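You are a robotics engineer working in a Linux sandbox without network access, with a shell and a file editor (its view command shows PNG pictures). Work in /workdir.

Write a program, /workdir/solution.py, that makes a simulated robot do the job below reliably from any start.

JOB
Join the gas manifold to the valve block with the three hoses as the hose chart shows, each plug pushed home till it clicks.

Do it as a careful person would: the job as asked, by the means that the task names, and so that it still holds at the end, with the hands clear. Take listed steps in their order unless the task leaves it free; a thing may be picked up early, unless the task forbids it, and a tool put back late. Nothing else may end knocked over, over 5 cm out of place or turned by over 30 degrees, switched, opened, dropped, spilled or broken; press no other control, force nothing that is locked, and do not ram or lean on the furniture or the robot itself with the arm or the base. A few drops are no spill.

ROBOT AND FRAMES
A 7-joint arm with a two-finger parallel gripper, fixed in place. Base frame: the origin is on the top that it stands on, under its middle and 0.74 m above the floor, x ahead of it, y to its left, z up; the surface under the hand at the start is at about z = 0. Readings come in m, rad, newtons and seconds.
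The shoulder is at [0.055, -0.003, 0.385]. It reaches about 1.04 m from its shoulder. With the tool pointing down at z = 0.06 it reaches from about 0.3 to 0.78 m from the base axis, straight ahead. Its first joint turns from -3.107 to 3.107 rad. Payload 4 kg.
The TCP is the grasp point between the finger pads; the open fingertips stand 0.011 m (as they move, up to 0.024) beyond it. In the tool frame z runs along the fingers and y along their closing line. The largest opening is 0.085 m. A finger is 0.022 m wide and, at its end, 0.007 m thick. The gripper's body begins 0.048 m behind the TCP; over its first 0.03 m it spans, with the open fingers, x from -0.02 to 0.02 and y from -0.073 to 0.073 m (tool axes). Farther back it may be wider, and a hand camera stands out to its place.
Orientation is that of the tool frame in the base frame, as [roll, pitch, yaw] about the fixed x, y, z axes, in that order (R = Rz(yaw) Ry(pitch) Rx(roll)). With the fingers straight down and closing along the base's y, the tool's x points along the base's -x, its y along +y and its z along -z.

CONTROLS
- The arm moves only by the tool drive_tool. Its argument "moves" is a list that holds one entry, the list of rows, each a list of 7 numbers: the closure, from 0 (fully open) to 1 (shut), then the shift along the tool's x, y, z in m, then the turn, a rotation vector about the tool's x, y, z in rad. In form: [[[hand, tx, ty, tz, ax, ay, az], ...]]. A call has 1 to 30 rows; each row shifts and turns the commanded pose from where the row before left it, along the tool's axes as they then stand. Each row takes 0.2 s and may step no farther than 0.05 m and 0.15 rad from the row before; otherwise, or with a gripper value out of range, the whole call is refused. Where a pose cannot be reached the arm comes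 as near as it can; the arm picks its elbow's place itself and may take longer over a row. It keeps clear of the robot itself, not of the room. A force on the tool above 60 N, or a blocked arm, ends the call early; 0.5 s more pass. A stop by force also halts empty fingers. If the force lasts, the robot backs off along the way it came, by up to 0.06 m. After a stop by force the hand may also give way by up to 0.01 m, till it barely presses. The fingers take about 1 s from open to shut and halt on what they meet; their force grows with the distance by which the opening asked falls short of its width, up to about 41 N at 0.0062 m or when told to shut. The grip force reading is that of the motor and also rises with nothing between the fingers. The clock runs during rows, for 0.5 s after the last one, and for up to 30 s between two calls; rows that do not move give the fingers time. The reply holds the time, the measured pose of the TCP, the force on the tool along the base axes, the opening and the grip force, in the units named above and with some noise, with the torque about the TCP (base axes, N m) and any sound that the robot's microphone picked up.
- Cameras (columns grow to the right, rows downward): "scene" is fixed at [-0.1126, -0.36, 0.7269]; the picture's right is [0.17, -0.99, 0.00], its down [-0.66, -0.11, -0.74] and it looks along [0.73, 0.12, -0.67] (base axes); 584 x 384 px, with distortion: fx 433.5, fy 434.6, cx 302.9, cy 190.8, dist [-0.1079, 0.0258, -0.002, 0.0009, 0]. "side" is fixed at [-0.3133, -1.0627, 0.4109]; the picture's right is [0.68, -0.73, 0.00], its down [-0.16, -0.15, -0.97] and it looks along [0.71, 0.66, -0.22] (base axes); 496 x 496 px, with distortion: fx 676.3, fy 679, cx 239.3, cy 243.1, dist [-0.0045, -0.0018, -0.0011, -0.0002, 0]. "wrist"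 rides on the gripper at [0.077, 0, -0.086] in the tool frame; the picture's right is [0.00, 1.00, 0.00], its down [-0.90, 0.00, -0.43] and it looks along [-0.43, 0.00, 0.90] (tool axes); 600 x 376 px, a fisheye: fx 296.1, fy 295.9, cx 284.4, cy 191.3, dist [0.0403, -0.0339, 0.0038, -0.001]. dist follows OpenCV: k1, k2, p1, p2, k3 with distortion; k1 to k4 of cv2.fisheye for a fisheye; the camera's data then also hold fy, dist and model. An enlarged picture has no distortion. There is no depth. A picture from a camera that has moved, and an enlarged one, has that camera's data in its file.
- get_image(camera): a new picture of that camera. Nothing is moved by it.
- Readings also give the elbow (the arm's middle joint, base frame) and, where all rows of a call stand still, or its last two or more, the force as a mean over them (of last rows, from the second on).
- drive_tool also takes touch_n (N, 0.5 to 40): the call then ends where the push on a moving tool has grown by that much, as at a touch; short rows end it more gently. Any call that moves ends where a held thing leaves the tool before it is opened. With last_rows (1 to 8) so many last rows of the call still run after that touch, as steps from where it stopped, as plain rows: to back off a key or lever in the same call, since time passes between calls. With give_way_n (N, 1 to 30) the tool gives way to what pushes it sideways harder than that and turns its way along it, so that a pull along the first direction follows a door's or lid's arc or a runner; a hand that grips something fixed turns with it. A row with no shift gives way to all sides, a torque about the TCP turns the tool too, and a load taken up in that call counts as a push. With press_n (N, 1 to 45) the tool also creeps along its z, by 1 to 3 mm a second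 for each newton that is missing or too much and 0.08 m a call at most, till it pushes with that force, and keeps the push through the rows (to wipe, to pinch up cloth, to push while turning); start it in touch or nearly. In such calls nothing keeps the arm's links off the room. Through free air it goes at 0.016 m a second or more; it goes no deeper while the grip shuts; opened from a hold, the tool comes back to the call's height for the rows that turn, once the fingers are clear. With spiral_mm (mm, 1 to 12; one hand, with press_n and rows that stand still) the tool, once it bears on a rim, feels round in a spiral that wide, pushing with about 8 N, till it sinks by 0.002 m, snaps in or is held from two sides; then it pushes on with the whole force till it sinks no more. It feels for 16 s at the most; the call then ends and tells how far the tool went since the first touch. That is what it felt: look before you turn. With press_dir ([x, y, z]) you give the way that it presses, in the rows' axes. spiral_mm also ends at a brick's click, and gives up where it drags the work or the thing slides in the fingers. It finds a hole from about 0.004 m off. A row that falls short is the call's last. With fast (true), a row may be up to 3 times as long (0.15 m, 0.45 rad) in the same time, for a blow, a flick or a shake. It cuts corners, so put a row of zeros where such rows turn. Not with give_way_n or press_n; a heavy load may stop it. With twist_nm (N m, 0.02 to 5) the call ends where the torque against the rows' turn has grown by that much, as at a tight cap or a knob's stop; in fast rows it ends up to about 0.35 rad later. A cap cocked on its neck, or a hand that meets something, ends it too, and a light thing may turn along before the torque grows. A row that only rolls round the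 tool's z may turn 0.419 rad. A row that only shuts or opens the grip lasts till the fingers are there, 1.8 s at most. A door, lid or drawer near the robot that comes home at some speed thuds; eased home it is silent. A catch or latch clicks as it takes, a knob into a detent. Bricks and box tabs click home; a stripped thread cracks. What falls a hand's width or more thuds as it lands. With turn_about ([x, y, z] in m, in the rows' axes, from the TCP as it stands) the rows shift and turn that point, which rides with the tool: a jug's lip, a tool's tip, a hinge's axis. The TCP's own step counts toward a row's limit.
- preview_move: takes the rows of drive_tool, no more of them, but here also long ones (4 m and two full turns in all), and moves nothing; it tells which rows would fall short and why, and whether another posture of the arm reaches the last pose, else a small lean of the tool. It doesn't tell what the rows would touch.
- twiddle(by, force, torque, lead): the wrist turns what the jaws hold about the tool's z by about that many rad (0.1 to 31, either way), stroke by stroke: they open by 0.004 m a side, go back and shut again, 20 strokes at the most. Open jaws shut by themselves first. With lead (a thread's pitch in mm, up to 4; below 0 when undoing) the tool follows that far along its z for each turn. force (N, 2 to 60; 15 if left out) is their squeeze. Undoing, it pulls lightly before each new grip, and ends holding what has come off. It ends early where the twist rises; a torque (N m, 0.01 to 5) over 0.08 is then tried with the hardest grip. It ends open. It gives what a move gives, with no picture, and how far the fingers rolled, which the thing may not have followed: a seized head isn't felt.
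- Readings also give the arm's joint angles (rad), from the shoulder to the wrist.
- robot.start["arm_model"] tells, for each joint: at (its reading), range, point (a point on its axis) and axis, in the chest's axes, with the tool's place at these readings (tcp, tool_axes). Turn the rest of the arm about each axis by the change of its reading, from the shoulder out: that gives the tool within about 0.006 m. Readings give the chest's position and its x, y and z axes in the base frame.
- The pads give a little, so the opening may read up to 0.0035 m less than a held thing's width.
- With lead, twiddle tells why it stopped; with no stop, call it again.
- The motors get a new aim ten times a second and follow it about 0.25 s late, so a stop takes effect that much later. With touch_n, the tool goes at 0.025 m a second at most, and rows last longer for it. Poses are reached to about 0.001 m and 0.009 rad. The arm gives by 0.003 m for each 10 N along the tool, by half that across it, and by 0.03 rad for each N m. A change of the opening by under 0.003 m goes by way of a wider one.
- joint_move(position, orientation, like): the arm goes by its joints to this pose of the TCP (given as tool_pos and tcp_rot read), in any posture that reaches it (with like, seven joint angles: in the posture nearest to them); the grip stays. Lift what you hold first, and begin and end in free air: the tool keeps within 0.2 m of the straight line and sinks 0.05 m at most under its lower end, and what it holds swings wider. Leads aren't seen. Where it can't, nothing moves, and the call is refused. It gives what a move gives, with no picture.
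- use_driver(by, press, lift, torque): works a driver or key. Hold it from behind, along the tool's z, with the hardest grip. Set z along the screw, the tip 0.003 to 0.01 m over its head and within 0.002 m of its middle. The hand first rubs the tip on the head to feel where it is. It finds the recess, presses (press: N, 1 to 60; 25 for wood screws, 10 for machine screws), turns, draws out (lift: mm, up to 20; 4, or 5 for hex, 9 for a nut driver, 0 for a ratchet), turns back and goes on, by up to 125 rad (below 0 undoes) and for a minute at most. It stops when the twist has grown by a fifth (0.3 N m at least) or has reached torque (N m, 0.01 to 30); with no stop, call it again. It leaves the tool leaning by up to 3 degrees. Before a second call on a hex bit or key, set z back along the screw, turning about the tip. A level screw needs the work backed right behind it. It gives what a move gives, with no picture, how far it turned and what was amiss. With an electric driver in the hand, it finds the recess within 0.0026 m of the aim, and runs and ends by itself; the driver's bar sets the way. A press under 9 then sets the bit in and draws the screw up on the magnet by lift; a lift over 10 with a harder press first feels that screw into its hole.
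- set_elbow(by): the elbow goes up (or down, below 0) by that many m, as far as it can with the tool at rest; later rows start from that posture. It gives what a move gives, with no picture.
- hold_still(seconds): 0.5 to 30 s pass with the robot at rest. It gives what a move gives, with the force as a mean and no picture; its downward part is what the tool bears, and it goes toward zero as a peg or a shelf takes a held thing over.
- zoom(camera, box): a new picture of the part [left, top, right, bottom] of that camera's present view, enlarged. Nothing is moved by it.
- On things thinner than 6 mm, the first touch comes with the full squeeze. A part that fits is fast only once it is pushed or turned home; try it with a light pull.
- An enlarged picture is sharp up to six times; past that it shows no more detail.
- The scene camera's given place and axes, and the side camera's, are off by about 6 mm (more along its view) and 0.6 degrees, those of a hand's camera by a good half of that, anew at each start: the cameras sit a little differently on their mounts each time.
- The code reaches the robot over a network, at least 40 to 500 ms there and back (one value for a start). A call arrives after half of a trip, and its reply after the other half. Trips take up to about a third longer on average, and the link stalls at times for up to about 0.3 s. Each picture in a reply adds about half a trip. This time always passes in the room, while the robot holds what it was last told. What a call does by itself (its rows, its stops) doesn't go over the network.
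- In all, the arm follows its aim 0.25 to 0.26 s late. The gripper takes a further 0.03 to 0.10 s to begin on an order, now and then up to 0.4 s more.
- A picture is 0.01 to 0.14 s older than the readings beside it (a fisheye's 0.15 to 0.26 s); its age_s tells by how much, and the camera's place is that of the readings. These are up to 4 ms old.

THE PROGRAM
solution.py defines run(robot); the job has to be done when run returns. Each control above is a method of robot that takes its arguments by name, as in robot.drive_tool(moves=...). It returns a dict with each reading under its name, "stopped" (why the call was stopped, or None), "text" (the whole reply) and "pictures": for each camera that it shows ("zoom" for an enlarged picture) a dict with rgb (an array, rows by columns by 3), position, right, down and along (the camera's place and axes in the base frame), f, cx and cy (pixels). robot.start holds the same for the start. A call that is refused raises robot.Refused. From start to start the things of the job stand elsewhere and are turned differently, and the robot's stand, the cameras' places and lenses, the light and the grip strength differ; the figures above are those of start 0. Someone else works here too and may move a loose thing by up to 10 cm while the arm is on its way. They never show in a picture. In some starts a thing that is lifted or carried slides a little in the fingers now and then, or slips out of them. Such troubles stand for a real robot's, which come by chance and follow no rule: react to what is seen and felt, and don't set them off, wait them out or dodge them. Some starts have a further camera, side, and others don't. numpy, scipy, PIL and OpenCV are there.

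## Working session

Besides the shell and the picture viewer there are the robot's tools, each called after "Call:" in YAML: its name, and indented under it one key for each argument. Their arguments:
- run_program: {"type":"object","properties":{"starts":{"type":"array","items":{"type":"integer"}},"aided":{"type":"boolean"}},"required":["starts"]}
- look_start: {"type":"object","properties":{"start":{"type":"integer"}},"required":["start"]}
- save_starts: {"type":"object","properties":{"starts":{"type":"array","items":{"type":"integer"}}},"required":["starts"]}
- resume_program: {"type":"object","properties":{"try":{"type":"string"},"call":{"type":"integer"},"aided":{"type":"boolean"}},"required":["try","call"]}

Start 0 reads:
time_s: 0.0
tool_pos: [0.2361, -0.3593, 0.2998]
tcp_rot: [-3.142, 0.0, 3.14]
force: [-0.7, -0.3, -0.3]
wrist_torque: [0.05, 0.01, -0.03]
finger_gap: 0.0854
grip_force: 0.1
joint angles: [-1.056, 0.332, 0.082, 1.822, -0.033, 0.988, -1.991]
elbow: [0.1212, -0.1215, 0.7841]
chest position: [0.0001, 0.0, 0.3848]
chest axes: [[1.0, -0.0004, 0.0], [0.0004, 1.0, 0.0], [0.0, 0.0, 1.0]]
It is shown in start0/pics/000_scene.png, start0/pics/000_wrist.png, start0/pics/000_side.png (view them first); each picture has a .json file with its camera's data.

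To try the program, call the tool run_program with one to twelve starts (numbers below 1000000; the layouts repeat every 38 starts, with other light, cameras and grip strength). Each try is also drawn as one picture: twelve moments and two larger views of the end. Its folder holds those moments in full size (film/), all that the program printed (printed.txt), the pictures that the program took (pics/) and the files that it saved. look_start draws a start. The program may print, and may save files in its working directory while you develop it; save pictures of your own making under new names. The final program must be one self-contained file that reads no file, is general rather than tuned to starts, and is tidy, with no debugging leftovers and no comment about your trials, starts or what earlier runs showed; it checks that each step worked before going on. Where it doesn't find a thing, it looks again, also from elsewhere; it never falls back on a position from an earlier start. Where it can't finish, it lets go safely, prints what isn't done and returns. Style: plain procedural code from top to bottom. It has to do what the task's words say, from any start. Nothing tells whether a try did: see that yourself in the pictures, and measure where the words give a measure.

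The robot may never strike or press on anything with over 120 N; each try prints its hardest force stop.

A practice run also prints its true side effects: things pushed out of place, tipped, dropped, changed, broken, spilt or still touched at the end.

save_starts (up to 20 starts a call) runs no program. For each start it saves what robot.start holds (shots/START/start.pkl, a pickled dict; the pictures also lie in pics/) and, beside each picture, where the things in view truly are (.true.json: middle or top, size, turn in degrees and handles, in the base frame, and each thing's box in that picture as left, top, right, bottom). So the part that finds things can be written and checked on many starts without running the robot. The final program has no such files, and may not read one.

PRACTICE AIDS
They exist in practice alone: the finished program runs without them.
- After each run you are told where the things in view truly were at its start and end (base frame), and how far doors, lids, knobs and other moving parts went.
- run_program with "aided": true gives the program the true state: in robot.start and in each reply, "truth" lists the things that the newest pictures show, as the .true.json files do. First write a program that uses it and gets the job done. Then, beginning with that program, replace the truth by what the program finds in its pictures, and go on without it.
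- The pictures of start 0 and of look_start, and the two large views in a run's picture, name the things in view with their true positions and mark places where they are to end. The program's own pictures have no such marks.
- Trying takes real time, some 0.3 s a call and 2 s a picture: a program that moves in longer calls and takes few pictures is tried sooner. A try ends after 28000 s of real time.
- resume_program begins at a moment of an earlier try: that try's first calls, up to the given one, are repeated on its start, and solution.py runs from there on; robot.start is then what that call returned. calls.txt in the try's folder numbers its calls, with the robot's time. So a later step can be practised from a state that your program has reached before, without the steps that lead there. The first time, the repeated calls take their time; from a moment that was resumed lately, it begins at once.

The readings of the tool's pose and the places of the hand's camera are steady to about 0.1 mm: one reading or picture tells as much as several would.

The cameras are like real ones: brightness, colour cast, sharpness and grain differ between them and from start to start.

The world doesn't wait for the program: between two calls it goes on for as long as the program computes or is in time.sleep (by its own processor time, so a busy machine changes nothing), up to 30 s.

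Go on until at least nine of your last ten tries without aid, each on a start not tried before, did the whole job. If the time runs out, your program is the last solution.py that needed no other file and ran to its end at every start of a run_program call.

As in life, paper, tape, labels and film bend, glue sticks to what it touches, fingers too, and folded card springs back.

```bash
cd /workdir; ls -laR . | head -50; cat start0/pics/*.json; nproc; free -g; python3 -c "import cv2, scipy, numpy; print(cv2.__version__, scipy.__version__, numpy.__version__)"; pip list 2>/dev/null
```

```text
.:
total 16
drwxr-xr-x  4 agent agent 4096 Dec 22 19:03 .
drwxr-xr-x 22 root  root  4096 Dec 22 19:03 ..
drwxr-xr-x  2 agent agent 4096 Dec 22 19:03 pics
drwxr-xr-x  3 agent agent 4096 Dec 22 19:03 start0

./pics:
total 8
drwxr-xr-x 2 agent agent 4096 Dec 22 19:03 .
drwxr-xr-x 4 agent agent 4096 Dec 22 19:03 ..

./start0:
total 12
drwxr-xr-x 3 agent agent 4096 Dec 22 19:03 .
drwxr-xr-x 4 agent agent 4096 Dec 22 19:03 ..
drwxr-xr-x 2 agent agent 4096 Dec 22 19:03 pics

./start0/pics:
total 932
drwxr-xr-x 2 agent agent   4096 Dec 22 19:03 .
drwxr-xr-x 3 agent agent   4096 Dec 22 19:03 ..
-rw-r--r-- 1 agent agent    274 Jan  1  1970 000_scene.json
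-rw-r--r-- 1 agent agent 315178 Jan  1  1970 000_scene.png
-rw-r--r-- 1 agent agent    281 Jan  1  1970 000_side.json
-rw-r--r-- 1 agent agent 319623 Jan  1  1970 000_side.png
-rw-r--r-- 1 agent agent    272 Jan  1  1970 000_wrist.json
-rw-r--r-- 1 agent agent 294724 Jan  1  1970 000_wrist.png
{"position": [-0.1126, -0.36, 0.7269], "right": [0.1668, -0.986, 0.0], "down": [-0.6598, -0.1116, -0.7431], "along": [0.7327, 0.124, -0.6691], "f": 433.5, "cx": 302.9, "cy": 190.8, "fy": 434.6, "dist": [-0.1079, 0.0258, -0.002, 0.0009, 0], "model": "radial", "age_s": 0.051}{"position": [-0.3133, -1.0627, 0.4109], "right": [0.6805, -0.7328, 0.0], "down": [-0.1631, -0.1515, -0.9749], "along": [0.7144, 0.6634, -0.2226], "f": 676.3, "cx": 239.3, "cy": 243.1, "fy": 679.0, "dist": [-0.0045, -0.0018, -0.0011, -0.0002, 0], "model": "radial", "age_s": 0.091}{"position": [0.1594, -0.3602, 0.3865], "right": [0.002, 1.0, 0.0008], "down": [0.9026, -0.0022, 0.4305], "along": [0.4305, -0.0001, -0.9026], "f": 296.1, "cx": 284.4, "cy": 191.3, "fy": 295.9, "dist": [0.0403, -0.0339, 0.0038, -0.001], "model": "fisheye", "age_s": 0.186}2
               total        used        free      shared  buff/cache   available
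Mem:               3           0           3           0           0           3
Swap:              0           0           0
4.12.0 1.16.1 2.3.5
```

View /workdir/start0/pics/000_scene.png

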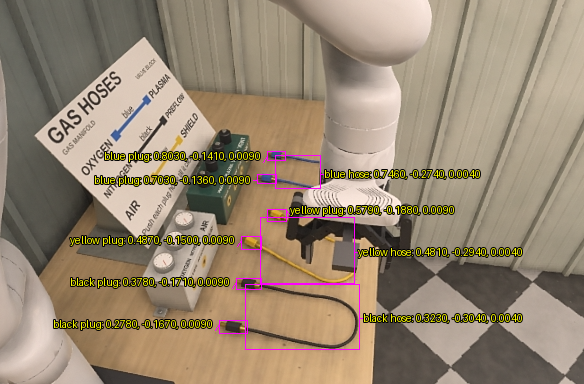

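View /workdir/start0/pics/000_wrist.png

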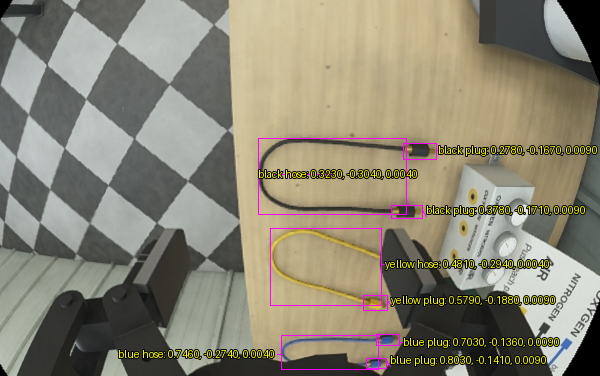

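View /workdir/start0/pics/000_side.png

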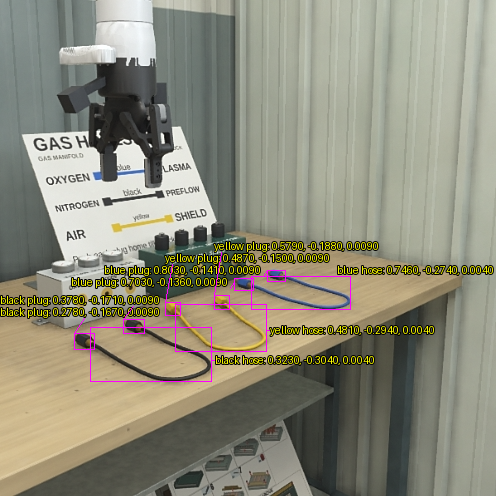

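Call:
save_starts:
  starts: [0,1,2,3,4,5,6,7,8,9,10,11,12,13,14,15,16,17,18,19]

```text
shots/0: start.pkl, pics/000_scene.true.json, pics/000_wrist.true.json, pics/000_side.true.json
shots/1: start.pkl, pics/000_scene.true.json, pics/000_wrist.true.json, pics/000_side.true.json
shots/2: start.pkl, pics/000_scene.true.json, pics/000_wrist.true.json, pics/000_side.true.json
shots/3: start.pkl, pics/000_scene.true.json, pics/000_wrist.true.json, pics/000_side.true.json
shots/4: start.pkl, pics/000_scene.true.json, pics/000_wrist.true.json, pics/000_side.true.json
shots/5: start.pkl, pics/000_scene.true.json, pics/000_wrist.true.json, pics/000_side.true.json
shots/6: start.pkl, pics/000_scene.true.json, pics/000_wrist.true.json, pics/000_side.true.json
shots/7: start.pkl, pics/000_scene.true.json, pics/000_wrist.true.json, pics/000_side.true.json
shots/8: start.pkl, pics/000_scene.true.json, pics/000_wrist.true.json, pics/000_side.true.json
shots/9: start.pkl, pics/000_scene.true.json, pics/000_wrist.true.json, pics/000_side.true.json
shots/10: start.pkl, pics/000_scene.true.json, pics/000_wrist.true.json, pics/000_side.true.json
shots/11: start.pkl, pics/000_scene.true.json, pics/000_wrist.true.json, pics/000_side.true.json
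shots/12: start.pkl, pics/000_scene.true.json, pics/000_wrist.true.json, pics/000_side.true.json
shots/13: start.pkl, pics/000_scene.true.json, pics/000_wrist.true.json, pics/000_side.true.json
shots/14: start.pkl, pics/000_scene.true.json, pics/000_wrist.true.json, pics/000_side.true.json
shots/15: start.pkl, pics/000_scene.true.json, pics/000_wrist.true.json, pics/000_side.true.json
shots/16: start.pkl, pics/000_scene.true.json, pics/000_wrist.true.json, pics/000_side.true.json
shots/17: start.pkl, pics/000_scene.true.json, pics/000_wrist.true.json, pics/000_side.true.json
shots/18: start.pkl, pics/000_scene.true.json, pics/000_wrist.true.json, pics/000_side.true.json
shots/19: start.pkl, pics/000_scene.true.json, pics/000_wrist.true.json, pics/000_side.true.json
```

```bash
cd /workdir; ls shots/0 shots/0/pics; cat shots/0/pics/000_scene.true.json; echo; python3 -c "
import pickle
d=pickle.load(open('shots/0/start.pkl','rb'))
for k,v in d.items():
    if k=='pictures':
        for c,p in v.items(): print(c,{a:(b.shape if a=='rgb' else b) for a,b in p.items()})
    else: print(k,v)
"
```

```text
shots/0:
pics
start.pkl

shots/0/pics:
000_scene.json
000_scene.png
000_scene.true.json
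000_side.json
000_side.png
000_side.true.json
000_wrist.json
000_wrist.png
000_wrist.true.json
{"time_s": 0.0, "things": [{"name": "blue hose", "centre": [0.746, -0.274, 0.004], "corners": [[0.777, -0.352, 0.003], [0.802, -0.164, 0.009], [0.702, -0.159, 0.009], [0.706, -0.35, 0.003]], "top_z": 0.009, "box": [275, 155, 320, 188]}, {"name": "blue plug", "centre": [0.703, -0.136, 0.009], "size": [0.018, 0.021, 0.05], "yaw": -3.0, "tilt": 90, "foot_top_z": [-0.004, 0.023], "box": [257, 174, 276, 183]}, {"name": "blue plug", "centre": [0.803, -0.141, 0.009], "size": [0.018, 0.021, 0.05], "yaw": -3.0, "tilt": 90, "foot_top_z": [-0.004, 0.023], "box": [267, 151, 285, 160]}, {"name": "black hose", "centre": [0.323, -0.304, 0.004], "corners": [[0.355, -0.383, 0.003], [0.377, -0.194, 0.009], [0.277, -0.19, 0.009], [0.284, -0.38, 0.003]], "top_z": 0.009, "box": [245, 284, 359, 349]}, {"name": "black plug", "centre": [0.278, -0.167, 0.009], "size": [0.018, 0.021, 0.05], "yaw": -2.0, "tilt": 90, "foot_top_z": [-0.004, 0.023], "box": [219, 320, 247, 333]}, {"name": "black plug", "centre": [0.378, -0.171, 0.009], "size": [0.018, 0.021, 0.05], "yaw": -2.0, "tilt": 90, "foot_top_z": [-0.004, 0.023], "box": [236, 278, 261, 289]}, {"name": "yellow hose", "centre": [0.481, -0.294, 0.004], "corners": [[0.484, -0.378, 0.003], [0.571, -0.21, 0.009], [0.478, -0.171, 0.009], [0.419, -0.352, 0.003]], "top_z": 0.009, "box": [260, 217, 354, 283]}, {"name": "yellow plug", "centre": [0.487, -0.15, 0.009], "size": [0.018, 0.021, 0.05], "yaw": -23.0, "tilt": 90, "foot_top_z": [-0.004, 0.023], "box": [241, 236, 261, 249]}, {"name": "yellow plug", "centre": [0.579, -0.188, 0.009], "size": [0.018, 0.021, 0.05], "yaw": -23.0, "tilt": 90, "foot_top_z": [-0.004, 0.023], "box": [267, 209, 286, 221]}]}
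stopped None
text time_s: 0.0
tool_pos: [0.2361, -0.3593, 0.2998]
tcp_rot: [-3.142, 0.0, 3.14]
force: [-0.7, -0.3, -0.3]
wrist_torque: [0.05, 0.01, -0.03]
finger_gap: 0.0854
grip_force: 0.1
joint angles: [-1.056, 0.332, 0.082, 1.822, -0.033, 0.988, -1.991]
elbow: [0.1212, -0.1215, 0.7841]
chest position: [0.0001, 0.0, 0.3848]
chest axes: [[1.0, -0.0004, 0.0], [0.0004, 1.0, 0.0], [0.0, 0.0, 1.0]]
time_s 0.0
tool_pos [0.2361, -0.3593, 0.2998]
tcp_rot [-3.142, 0.0, 3.14]
force [-0.7, -0.3, -0.3]
wrist_torque [0.05, 0.01, -0.03]
finger_gap 0.0854
grip_force 0.1
joint angles [-1.056, 0.332, 0.082, 1.822, -0.033, 0.988, -1.991]
elbow [0.1212, -0.1215, 0.7841]
chest position [0.0001, 0.0, 0.3848]
chest axes [[1.0, -0.0004, 0.0], [0.0004, 1.0, 0.0], [0.0, 0.0, 1.0]]
scene {'position': array([-0.1126, -0.36  ,  0.7269]), 'right': array([ 0.1668, -0.986 ,  0.    ]), 'down': array([-0.6598, -0.1116, -0.7431]), 'along': array([ 0.7327,  0.124 , -0.6691]), 'f': 433.5, 'cx': 302.9, 'cy': 190.8, 'fy': 434.6, 'dist': array([-0.1079,  0.0258, -0.002 ,  0.0009,  0.    ]), 'model': 'radial', 'age_s': 0.051, 'rgb': (384, 584, 3)}
wrist {'position': array([ 0.1594, -0.3602,  0.3865]), 'right': array([2.e-03, 1.e+00, 8.e-04]), 'down': array([ 0.9026, -0.0022,  0.4305]), 'along': array([ 4.305e-01, -1.000e-04, -9.026e-01]), 'f': 296.1, 'cx': 284.4, 'cy': 191.3, 'fy': 295.9, 'dist': array([ 0.0403, -0.0339,  0.0038, -0.001 ]), 'model': 'fisheye', 'age_s': 0.186, 'rgb': (376, 600, 3)}
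side {'position': array([-0.3133, -1.0627,  0.4109]), 'right': array([ 0.6805, -0.7328,  0.    ]), 'down': array([-0.1631, -0.1515, -0.9749]), 'along': array([ 0.7144,  0.6634, -0.2226]), 'f': 676.3, 'cx': 239.3, 'cy': 243.1, 'fy': 679.0, 'dist': array([-0.0045, -0.0018, -0.0011, -0.0002,  0.    ]), 'model': 'radial', 'age_s': 0.091, 'rgb': (496, 496, 3)}
arm_model {'at': [-1.05523, 0.33161, 0.08273, 1.823, -0.03246, 0.98803, -1.99072], 'range': [[-3.05433, 3.05433], [-2.19911, 2.19911], [-3.05433, 3.05433], [0.03491, 2.53073], [-3.05433, 3.05433], [-2.04204, 2.04204], [-3.05433, 3.05433]], 'point': [[0.06, 0.0, -0.1283], [0.0553, -0.0027, 0.0], [0.0835, -0.0654, 0.199], [0.1231, -0.1222, 0.3977], [0.1998, -0.2785, 0.2829], [0.236, -0.3592, 0.2246], [0.2362, -0.3592, 0.0572]], 'axis': [[0.0, 0.0, 1.0], [0.87, 0.4931, 0.0], [-0.1605, 0.2832, -0.9455], [0.9056, 0.4234, -0.0269], [-0.3402, 0.7627, 0.55], [0.9133, 0.4073, 0.0001], [-0.0003, 0.0003, 1.0]], 'slides': [False, False, False, False, False, False, False], 'tcp': [0.2362, -0.3593, -0.0849], 'tool_axes': [[-1.0, 0.0005, -0.0003], [0.0005, 1.0, -0.0003], [0.0003, -0.0003, -1.0]]}
```

Call:
save_starts:
  starts: [20,21,22,23,24,25,26,27,28,29,30,31,32,33,34,35,36,37]

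```text
shots/20: start.pkl, pics/000_scene.true.json, pics/000_wrist.true.json, pics/000_side.true.json
shots/21: start.pkl, pics/000_scene.true.json, pics/000_wrist.true.json, pics/000_side.true.json
shots/22: start.pkl, pics/000_scene.true.json, pics/000_wrist.true.json, pics/000_side.true.json
shots/23: start.pkl, pics/000_scene.true.json, pics/000_wrist.true.json, pics/000_side.true.json
shots/24: start.pkl, pics/000_scene.true.json, pics/000_wrist.true.json, pics/000_side.true.json
shots/25: start.pkl, pics/000_scene.true.json, pics/000_wrist.true.json, pics/000_side.true.json
shots/26: start.pkl, pics/000_scene.true.json, pics/000_wrist.true.json, pics/000_side.true.json
shots/27: start.pkl, pics/000_scene.true.json, pics/000_wrist.true.json, pics/000_side.true.json
shots/28: start.pkl, pics/000_scene.true.json, pics/000_wrist.true.json, pics/000_side.true.json
shots/29: start.pkl, pics/000_scene.true.json, pics/000_wrist.true.json, pics/000_side.true.json
shots/30: start.pkl, pics/000_scene.true.json, pics/000_wrist.true.json, pics/000_side.true.json
shots/31: start.pkl, pics/000_scene.true.json, pics/000_wrist.true.json, pics/000_side.true.json
shots/32: start.pkl, pics/000_scene.true.json, pics/000_wrist.true.json, pics/000_side.true.json
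shots/33: start.pkl, pics/000_scene.true.json, pics/000_wrist.true.json, pics/000_side.true.json
shots/34: start.pkl, pics/000_scene.true.json, pics/000_wrist.true.json, pics/000_side.true.json
shots/35: start.pkl, pics/000_scene.true.json, pics/000_wrist.true.json, pics/000_side.true.json
shots/36: start.pkl, pics/000_scene.true.json, pics/000_wrist.true.json, pics/000_side.true.json
shots/37: start.pkl, pics/000_scene.true.json, pics/000_wrist.true.json, pics/000_side.true.json
```

```bash
cd /workdir; mkdir -p v; cat > mont.py <<'E'
import sys, cv2, numpy as np
def mont(ims, cols, out, labels=None):
    h=max(i.shape[0] for i in ims); w=max(i.shape[1] for i in ims)
    rows=(len(ims)+cols-1)//cols
    M=np.zeros((rows*h,cols*w,3),np.uint8)
    for k,i in enumerate(ims):
        i=i.copy()
        if labels: cv2.putText(i,str(labels[k]),(5,20),0,0.7,(0,0,255),2)
        M[k//cols*h:k//cols*h+i.shape[0],k%cols*w:k%cols*w+i.shape[1]]=i
    cv2.imwrite(out,M)
if __name__=='__main__':
    mont([cv2.imread(f) for f in sys.argv[3:]],int(sys.argv[2]),sys.argv[1],[f[-22:] for f in sys.argv[3:]])
E
python3 -c "
from mont import *
for a in range(0,38,12):
    r=list(range(a,min(38,a+12)))
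    mont([cv2.imread(f'shots/{s}/pics/000_scene.png') for s in r],3,f'v/scene{a}.png',r)
import pickle,json
for s in range(38):
    d=pickle.load(open(f'shots/{s}/start.pkl','rb'))
    T={}
    for c in d['pictures']:
        for t in json.load(open(f'shots/{s}/pics/000_{c}.true.json'))['things']:
            T[(t['name'],tuple(t['centre']))]=t
    print(s,d['tool_pos'],d['tcp_rot'][2],list(d['pictures']),d['pictures']['scene']['position'],d['chest position'])
    print('    ',[(k[0][:3],k[1][:2],t.get('yaw')) for k,t in T.items() if 'plug' in k[0]], set(k[0] for k in T if 'plug' not in k[0] and 'hose' not in k[0]))
"
```

```text
0 [0.2361, -0.3593, 0.2998] 3.14 ['scene', 'wrist', 'side'] [-0.1126 -0.36    0.7269] [0.0001, 0.0, 0.3848]
     [('blu', (0.703, -0.136), -3.0), ('blu', (0.803, -0.141), -3.0), ('bla', (0.278, -0.167), -2.0), ('bla', (0.378, -0.171), -2.0), ('yel', (0.487, -0.15), -23.0), ('yel', (0.579, -0.188), -23.0)] set()
1 [0.4743, 0.0029, 0.3331] 3.139 ['scene', 'wrist', 'side'] [-0.0618 -0.6311  0.6639] [-0.0, -0.0001, 0.385]
     [('blu', (0.689, -0.197), -7.0), ('blu', (0.788, -0.21), -7.0), ('bla', (0.282, -0.171), -31.0), ('bla', (0.368, -0.222), -31.0), ('yel', (0.514, -0.169), -23.0), ('yel', (0.606, -0.209), -23.0)] set()
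2 [0.4379, 0.1768, 0.3597] -3.141 ['scene', 'wrist', 'side'] [ 0.0422 -0.4381  0.7127] [-0.0002, -0.0001, 0.3848]
     [('blu', (0.74, -0.15), 27.0), ('blu', (0.829, -0.104), 27.0), ('bla', (0.39, 0.046), -37.0), ('bla', (0.469, -0.014), -37.0), ('yel', (0.46, -0.102), -11.0), ('yel', (0.558, -0.12), -11.0)] set()
3 [0.3539, 0.3956, 0.2889] -3.141 ['scene', 'wrist', 'side'] [ 0.6394 -0.5776  0.5272] [-0.0001, 0.0, 0.3848]
     [('blu', (0.634, 0.39), 83.0), ('blu', (0.646, 0.489), 83.0), ('bla', (0.302, 0.082), 21.0), ('bla', (0.396, 0.117), 21.0), ('yel', (0.447, 0.182), 68.0), ('yel', (0.484, 0.274), 69.0)] set()
4 [0.4877, -0.3409, 0.3159] 3.14 ['scene', 'wrist', 'side'] [ 0.0443 -0.4098  0.7819] [-0.0001, -0.0, 0.3849]
     [('blu', (0.625, -0.198), 12.0), ('blu', (0.722, -0.177), 12.0), ('bla', (0.4, -0.171), -13.0), ('bla', (0.498, -0.193), -14.0), ('yel', (0.446, -0.144), 20.0), ('yel', (0.551, -0.114), 12.0)] set()
5 [0.4216, -0.3507, 0.3314] 3.142 ['scene', 'wrist', 'side'] [-0.1516 -0.3893  0.3499] [0.0001, 0.0002, 0.3848]
     [('blu', (0.769, 0.033), -4.0), ('blu', (0.868, 0.026), -4.0), ('bla', (0.406, 0.009), -4.0), ('bla', (0.506, 0.003), -3.0), ('yel', (0.576, -0.039), -7.0), ('yel', (0.675, -0.051), -7.0)] set()
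6 [0.2932, -0.3542, 0.3848] -3.141 ['scene', 'wrist', 'side'] [-0.5235 -0.3144  0.5028] [-0.0001, 0.0, 0.3847]
     [('blu', (0.369, -0.639), -53.0), ('blu', (0.429, -0.719), -53.0), ('bla', (0.158, -0.214), -75.0), ('bla', (0.184, -0.311), -75.0), ('yel', (0.261, -0.394), -73.0), ('yel', (0.291, -0.49), -73.0)] set()
7 [0.5576, -0.1123, 0.3218] 3.142 ['scene', 'wrist', 'side'] [ 0.3059 -0.2819  0.8057] [-0.0001, -0.0, 0.3847]
     [('blu', (0.578, 0.46), 18.0), ('blu', (0.673, 0.49), 18.0), ('bla', (0.323, 0.16), 44.0), ('bla', (0.395, 0.229), 44.0), ('yel', (0.493, 0.303), 55.0), ('yel', (0.559, 0.382), 51.0)] set()
8 [0.3266, 0.4346, 0.3311] -3.142 ['scene', 'wrist', 'side'] [0.3993 0.6485 0.7219] [-0.0003, 0.0, 0.3848]
     [('blu', (0.422, 0.604), 65.0), ('blu', (0.464, 0.695), 65.0), ('bla', (0.012, 0.34), 21.0), ('bla', (0.105, 0.376), 21.0), ('yel', (0.217, 0.466), 23.0), ('yel', (0.309, 0.505), 23.0)] set()
9 [0.2857, 0.327, 0.311] 3.142 ['scene', 'wrist', 'side'] [ 0.0766 -0.4091  0.3416] [-0.0, -0.0001, 0.3846]
     [('blu', (0.66, 0.388), 50.0), ('blu', (0.725, 0.464), 50.0), ('bla', (0.38, 0.179), 63.0), ('bla', (0.424, 0.268), 63.0), ('yel', (0.507, 0.249), 60.0), ('yel', (0.557, 0.336), 60.0)] set()
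10 [0.3345, 0.3154, 0.3616] -3.142 ['scene', 'wrist', 'side'] [-0.1478 -0.4717  0.3812] [-0.0001, -0.0003, 0.3847]
     [('blu', (0.765, -0.033), 7.0), ('blu', (0.864, -0.021), 7.0), ('bla', (0.404, 0.05), -28.0), ('bla', (0.492, 0.003), -28.0), ('yel', (0.643, 0.023), 13.0), ('yel', (0.741, 0.045), 13.0)] set()
11 [0.4694, -0.2733, 0.3474] 3.14 ['scene', 'wrist', 'side'] [-0.1043 -0.5895  0.3475] [-0.0001, 0.0003, 0.3848]
     [('blu', (0.703, 0.082), 2.0), ('blu', (0.803, 0.085), 2.0), ('bla', (0.374, 0.071), -33.0), ('bla', (0.459, 0.018), -32.0), ('yel', (0.389, -0.039), -6.0), ('yel', (0.497, -0.066), -14.0)] set()
12 [-0.0708, -0.4544, 0.3304] -3.142 ['scene', 'wrist', 'side'] [-0.6154 -0.2514  0.3339] [0.0, -0.0001, 0.3848]
     [('blu', (0.352, -0.562), -64.0), ('blu', (0.396, -0.652), -64.0), ('bla', (0.041, -0.271), -20.0), ('bla', (0.135, -0.304), -20.0), ('yel', (0.132, -0.483), -28.0), ('yel', (0.22, -0.53), -28.0)] set()
13 [0.4554, 0.0344, 0.3628] -3.142 ['scene', 'wrist', 'side'] [ 0.0998 -0.3682  0.3317] [0.0003, -0.0, 0.3848]
     [('blu', (0.469, 0.585), 17.0), ('blu', (0.564, 0.615), 17.0), ('bla', (0.228, 0.282), 70.0), ('bla', (0.269, 0.366), 72.0), ('yel', (0.29, 0.481), 27.0), ('yel', (0.376, 0.53), 28.0)] set()
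14 [0.4521, -0.3016, 0.3135] 3.141 ['scene', 'wrist', 'side'] [ 0.0035 -0.3129  0.7493] [0.0002, 0.0, 0.3848]
     [('blu', (0.713, 0.086), 21.0), ('blu', (0.806, 0.122), 21.0), ('bla', (0.37, 0.105), 11.0), ('bla', (0.468, 0.124), 11.0), ('yel', (0.559, 0.147), -2.0), ('yel', (0.659, 0.143), -2.0)] set()
15 [0.1905, -0.4818, 0.3542] -3.142 ['scene', 'wrist', 'side'] [-0.1205 -0.4768  0.7881] [0.0, -0.0002, 0.3849]
     [('blu', (0.595, -0.362), 26.0), ('blu', (0.686, -0.32), 25.0), ('bla', (0.383, -0.21), 23.0), ('bla', (0.475, -0.171), 23.0), ('yel', (0.578, -0.183), -24.0), ('yel', (0.669, -0.224), -24.0)] set()
16 [0.515, -0.2057, 0.3459] 3.141 ['scene', 'wrist', 'side'] [ 0.175  -0.3472  0.7885] [0.0001, 0.0001, 0.3848]
     [('blu', (0.701, 0.101), -11.0), ('blu', (0.799, 0.082), -11.0), ('bla', (0.345, 0.168), -34.0), ('bla', (0.428, 0.113), -34.0), ('yel', (0.54, 0.099), -8.0), ('yel', (0.639, 0.085), -8.0)] set()
17 [0.5353, 0.0935, 0.3678] -3.141 ['scene', 'wrist', 'side'] [ 0.0975 -0.6008  0.8108] [-0.0001, 0.0001, 0.385]
     [('blu', (0.62, -0.226), -19.0), ('blu', (0.715, -0.258), -19.0), ('bla', (0.427, -0.179), -11.0), ('bla', (0.526, -0.2), -13.0), ('yel', (0.513, -0.112), -18.0), ('yel', (0.608, -0.142), -18.0)] set()
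18 [0.2702, 0.3719, 0.3387] 3.14 ['scene', 'wrist', 'side'] [ 0.9856 -0.3175  0.7879] [-0.0002, -0.0002, 0.3849]
     [('blu', (0.684, 0.067), 7.0), ('blu', (0.763, 0.071), 17.0), ('bla', (0.238, 0.269), -27.0), ('bla', (0.327, 0.223), -27.0), ('yel', (0.588, 0.107), 34.0), ('yel', (0.675, 0.158), 38.0)] set()
19 [0.2602, -0.4774, 0.2981] -3.142 ['scene', 'wrist', 'side'] [-0.2118 -0.404   0.6529] [-0.0001, 0.0001, 0.3848]
     [('blu', (0.67, -0.294), 13.0), ('blu', (0.767, -0.271), 13.0), ('bla', (0.364, -0.218), 5.0), ('bla', (0.464, -0.21), 5.0), ('yel', (0.522, -0.219), 17.0), ('yel', (0.618, -0.19), 17.0)] set()
20 [-0.0955, -0.4162, 0.308] -3.142 ['scene', 'wrist', 'side'] [-0.3914 -0.1503  0.6517] [0.0002, -0.0001, 0.3849]
     [('blu', (0.412, -0.57), -58.0), ('blu', (0.465, -0.655), -58.0), ('bla', (0.112, -0.377), -25.0), ('bla', (0.203, -0.419), -25.0), ('yel', (0.115, -0.462), -19.0), ('yel', (0.209, -0.499), -21.0)] set()
21 [0.5086, -0.1917, 0.3651] -3.141 ['scene', 'wrist', 'side'] [ 0.0222 -0.6264  0.7461] [-0.0001, -0.0001, 0.3848]
     [('blu', (0.71, -0.091), 30.0), ('blu', (0.796, -0.041), 30.0), ('bla', (0.321, -0.141), 24.0), ('bla', (0.412, -0.1), 24.0), ('yel', (0.507, -0.121), 31.0), ('yel', (0.593, -0.07), 31.0)] set()
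22 [0.4529, -0.3001, 0.3567] -3.141 ['scene', 'wrist', 'side'] [-0.0542 -0.4586  0.7583] [0.0, -0.0002, 0.3849]
     [('blu', (0.676, -0.217), 12.0), ('blu', (0.774, -0.195), 12.0), ('bla', (0.288, -0.198), -9.0), ('bla', (0.387, -0.214), -9.0), ('yel', (0.539, -0.133), -1.0), ('yel', (0.639, -0.135), -1.0)] set()
23 [0.5327, -0.1073, 0.3645] 3.141 ['scene', 'wrist', 'side'] [ 0.0359 -0.686   0.3419] [-0.0001, 0.0001, 0.3846]
     [('blu', (0.734, 0.009), -10.0), ('blu', (0.83, -0.015), -10.0), ('bla', (0.378, -0.016), 21.0), ('bla', (0.472, 0.02), 21.0), ('yel', (0.571, -0.08), 39.0), ('yel', (0.617, -0.029), 50.0)] set()
24 [0.3874, -0.2314, 0.3108] 3.141 ['scene', 'wrist', 'side'] [ 0.3011 -0.1201  0.9649] [-0.0, -0.0, 0.3848]
     [('blu', (0.616, -0.023), 19.0), ('blu', (0.718, -0.009), 17.0), ('bla', (0.509, 0.131), 27.0), ('bla', (0.597, 0.177), 26.0), ('yel', (0.61, 0.086), 16.0), ('yel', (0.707, 0.11), 15.0)] set()
25 [0.448, 0.1004, 0.3682] 3.14 ['scene', 'wrist', 'side'] [-0.1275 -0.4504  0.612 ] [0.0001, 0.0001, 0.3847]
     [('blu', (0.642, -0.246), 11.0), ('blu', (0.74, -0.227), 11.0), ('bla', (0.385, -0.143), -37.0), ('bla', (0.471, -0.206), -40.0), ('yel', (0.455, -0.131), -18.0), ('yel', (0.561, -0.154), -23.0)] set()
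26 [0.5445, -0.0491, 0.3906] 3.142 ['scene', 'wrist', 'side'] [-0.22   -0.3535  0.4906] [-0.0, -0.0, 0.3848]
     [('blu', (0.684, -0.144), -3.0), ('blu', (0.784, -0.149), -3.0), ('bla', (0.303, -0.163), 36.0), ('bla', (0.368, -0.096), 39.0), ('yel', (0.468, -0.064), -22.0), ('yel', (0.56, -0.101), -18.0)] set()
27 [0.3582, -0.2663, 0.3234] -3.141 ['scene', 'wrist', 'side'] [-0.0453 -0.4179  0.6591] [0.0001, -0.0001, 0.385]
     [('blu', (0.779, -0.167), 32.0), ('blu', (0.864, -0.114), 32.0), ('bla', (0.342, -0.196), 22.0), ('bla', (0.435, -0.158), 22.0), ('yel', (0.526, -0.161), 9.0), ('yel', (0.624, -0.145), 9.0)] set()
28 [0.4716, 0.2701, 0.3479] -3.142 ['scene', 'wrist', 'side'] [ 0.3226 -0.3109  0.6312] [0.0002, -0.0, 0.3849]
     [('blu', (0.498, 0.577), 48.0), ('blu', (0.566, 0.651), 48.0), ('bla', (0.126, 0.366), 24.0), ('bla', (0.217, 0.406), 24.0), ('yel', (0.343, 0.526), 42.0), ('yel', (0.417, 0.593), 42.0)] set()
29 [0.5595, 0.008, 0.3295] -3.141 ['scene', 'wrist', 'side'] [ 1.1133 -0.4955  0.607 ] [0.0002, -0.0001, 0.3848]
     [('blu', (0.765, 0.115), -19.0), ('blu', (0.857, 0.079), -21.0), ('bla', (0.32, 0.178), -25.0), ('bla', (0.411, 0.136), -25.0), ('yel', (0.57, 0.004), 34.0), ('yel', (0.653, 0.057), 37.0)] set()
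30 [0.4509, -0.263, 0.3676] -3.142 ['scene', 'wrist', 'side'] [-0.1387 -0.3511  0.6267] [-0.0001, 0.0001, 0.3846]
     [('blu', (0.724, -0.131), 10.0), ('blu', (0.822, -0.113), 10.0), ('bla', (0.29, -0.066), -39.0), ('bla', (0.367, -0.129), -39.0), ('yel', (0.4, -0.21), 26.0), ('yel', (0.49, -0.166), 26.0)] set()
31 [0.4482, 0.2136, 0.3097] 3.141 ['scene', 'wrist', 'side'] [ 0.3059 -0.3824  0.3424] [-0.0002, 0.0001, 0.3847]
     [('blu', (0.4, 0.656), 38.0), ('blu', (0.479, 0.718), 38.0), ('bla', (0.167, 0.317), 47.0), ('bla', (0.236, 0.393), 45.0), ('yel', (0.18, 0.434), 39.0), ('yel', (0.249, 0.508), 42.0)] set()
32 [0.2101, 0.4092, 0.3143] -3.141 ['scene', 'wrist', 'side'] [ 0.1853 -0.1994  0.7485] [0.0001, -0.0, 0.3848]
     [('blu', (0.556, 0.504), 40.0), ('blu', (0.632, 0.569), 40.0), ('bla', (0.333, 0.268), 39.0), ('bla', (0.418, 0.329), 36.0), ('yel', (0.394, 0.42), 24.0), ('yel', (0.484, 0.463), 25.0)] set()
33 [0.3591, 0.3213, 0.3441] 3.142 ['scene', 'wrist', 'side'] [ 0.5318 -0.2917  0.508 ] [0.0001, 0.0001, 0.385]
     [('blu', (0.407, 0.483), 117.0), ('blu', (0.363, 0.572), 116.0), ('bla', (0.279, 0.232), 67.0), ('bla', (0.319, 0.324), 67.0), ('yel', (0.287, 0.414), 85.0), ('yel', (0.296, 0.514), 85.0)] set()
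34 [0.432, -0.1579, 0.3927] -3.141 ['scene', 'wrist', 'side'] [ 0.008  -0.647   0.3961] [-0.0, -0.0, 0.3848]
     [('blu', (0.698, -0.077), 11.0), ('blu', (0.796, -0.058), 11.0), ('bla', (0.342, 0.101), -28.0), ('bla', (0.431, 0.055), -28.0), ('yel', (0.511, 0.095), -12.0), ('yel', (0.609, 0.076), -11.0)] set()
35 [0.3059, -0.383, 0.3924] -3.141 ['scene', 'wrist', 'side'] [-0.0891 -0.3174  0.6898] [0.0001, 0.0, 0.3847]
     [('blu', (0.712, -0.19), 16.0), ('blu', (0.808, -0.162), 16.0), ('bla', (0.364, -0.075), 8.0), ('bla', (0.463, -0.057), 8.0), ('yel', (0.547, -0.107), -15.0), ('yel', (0.641, -0.14), -18.0)] set()
36 [0.28, -0.3648, 0.3537] 3.142 ['scene', 'wrist', 'side'] [-0.2832 -0.432   0.3221] [0.0001, -0.0, 0.3849]
     [('blu', (0.582, -0.174), -13.0), ('blu', (0.67, -0.2), -14.0), ('bla', (0.313, -0.117), 0.0), ('bla', (0.413, -0.118), 0.0), ('yel', (0.525, -0.157), 0.0), ('yel', (0.625, -0.157), -1.0)] set()
37 [0.3841, -0.3844, 0.3111] -3.141 ['scene', 'wrist', 'side'] [ 0.0905 -0.3973  0.8213] [0.0002, -0.0001, 0.3846]
     [('blu', (0.749, -0.19), 32.0), ('blu', (0.834, -0.138), 32.0), ('bla', (0.368, -0.161), 3.0), ('bla', (0.468, -0.156), 3.0), ('yel', (0.521, -0.238), 23.0), ('yel', (0.613, -0.199), 23.0)] set()
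```

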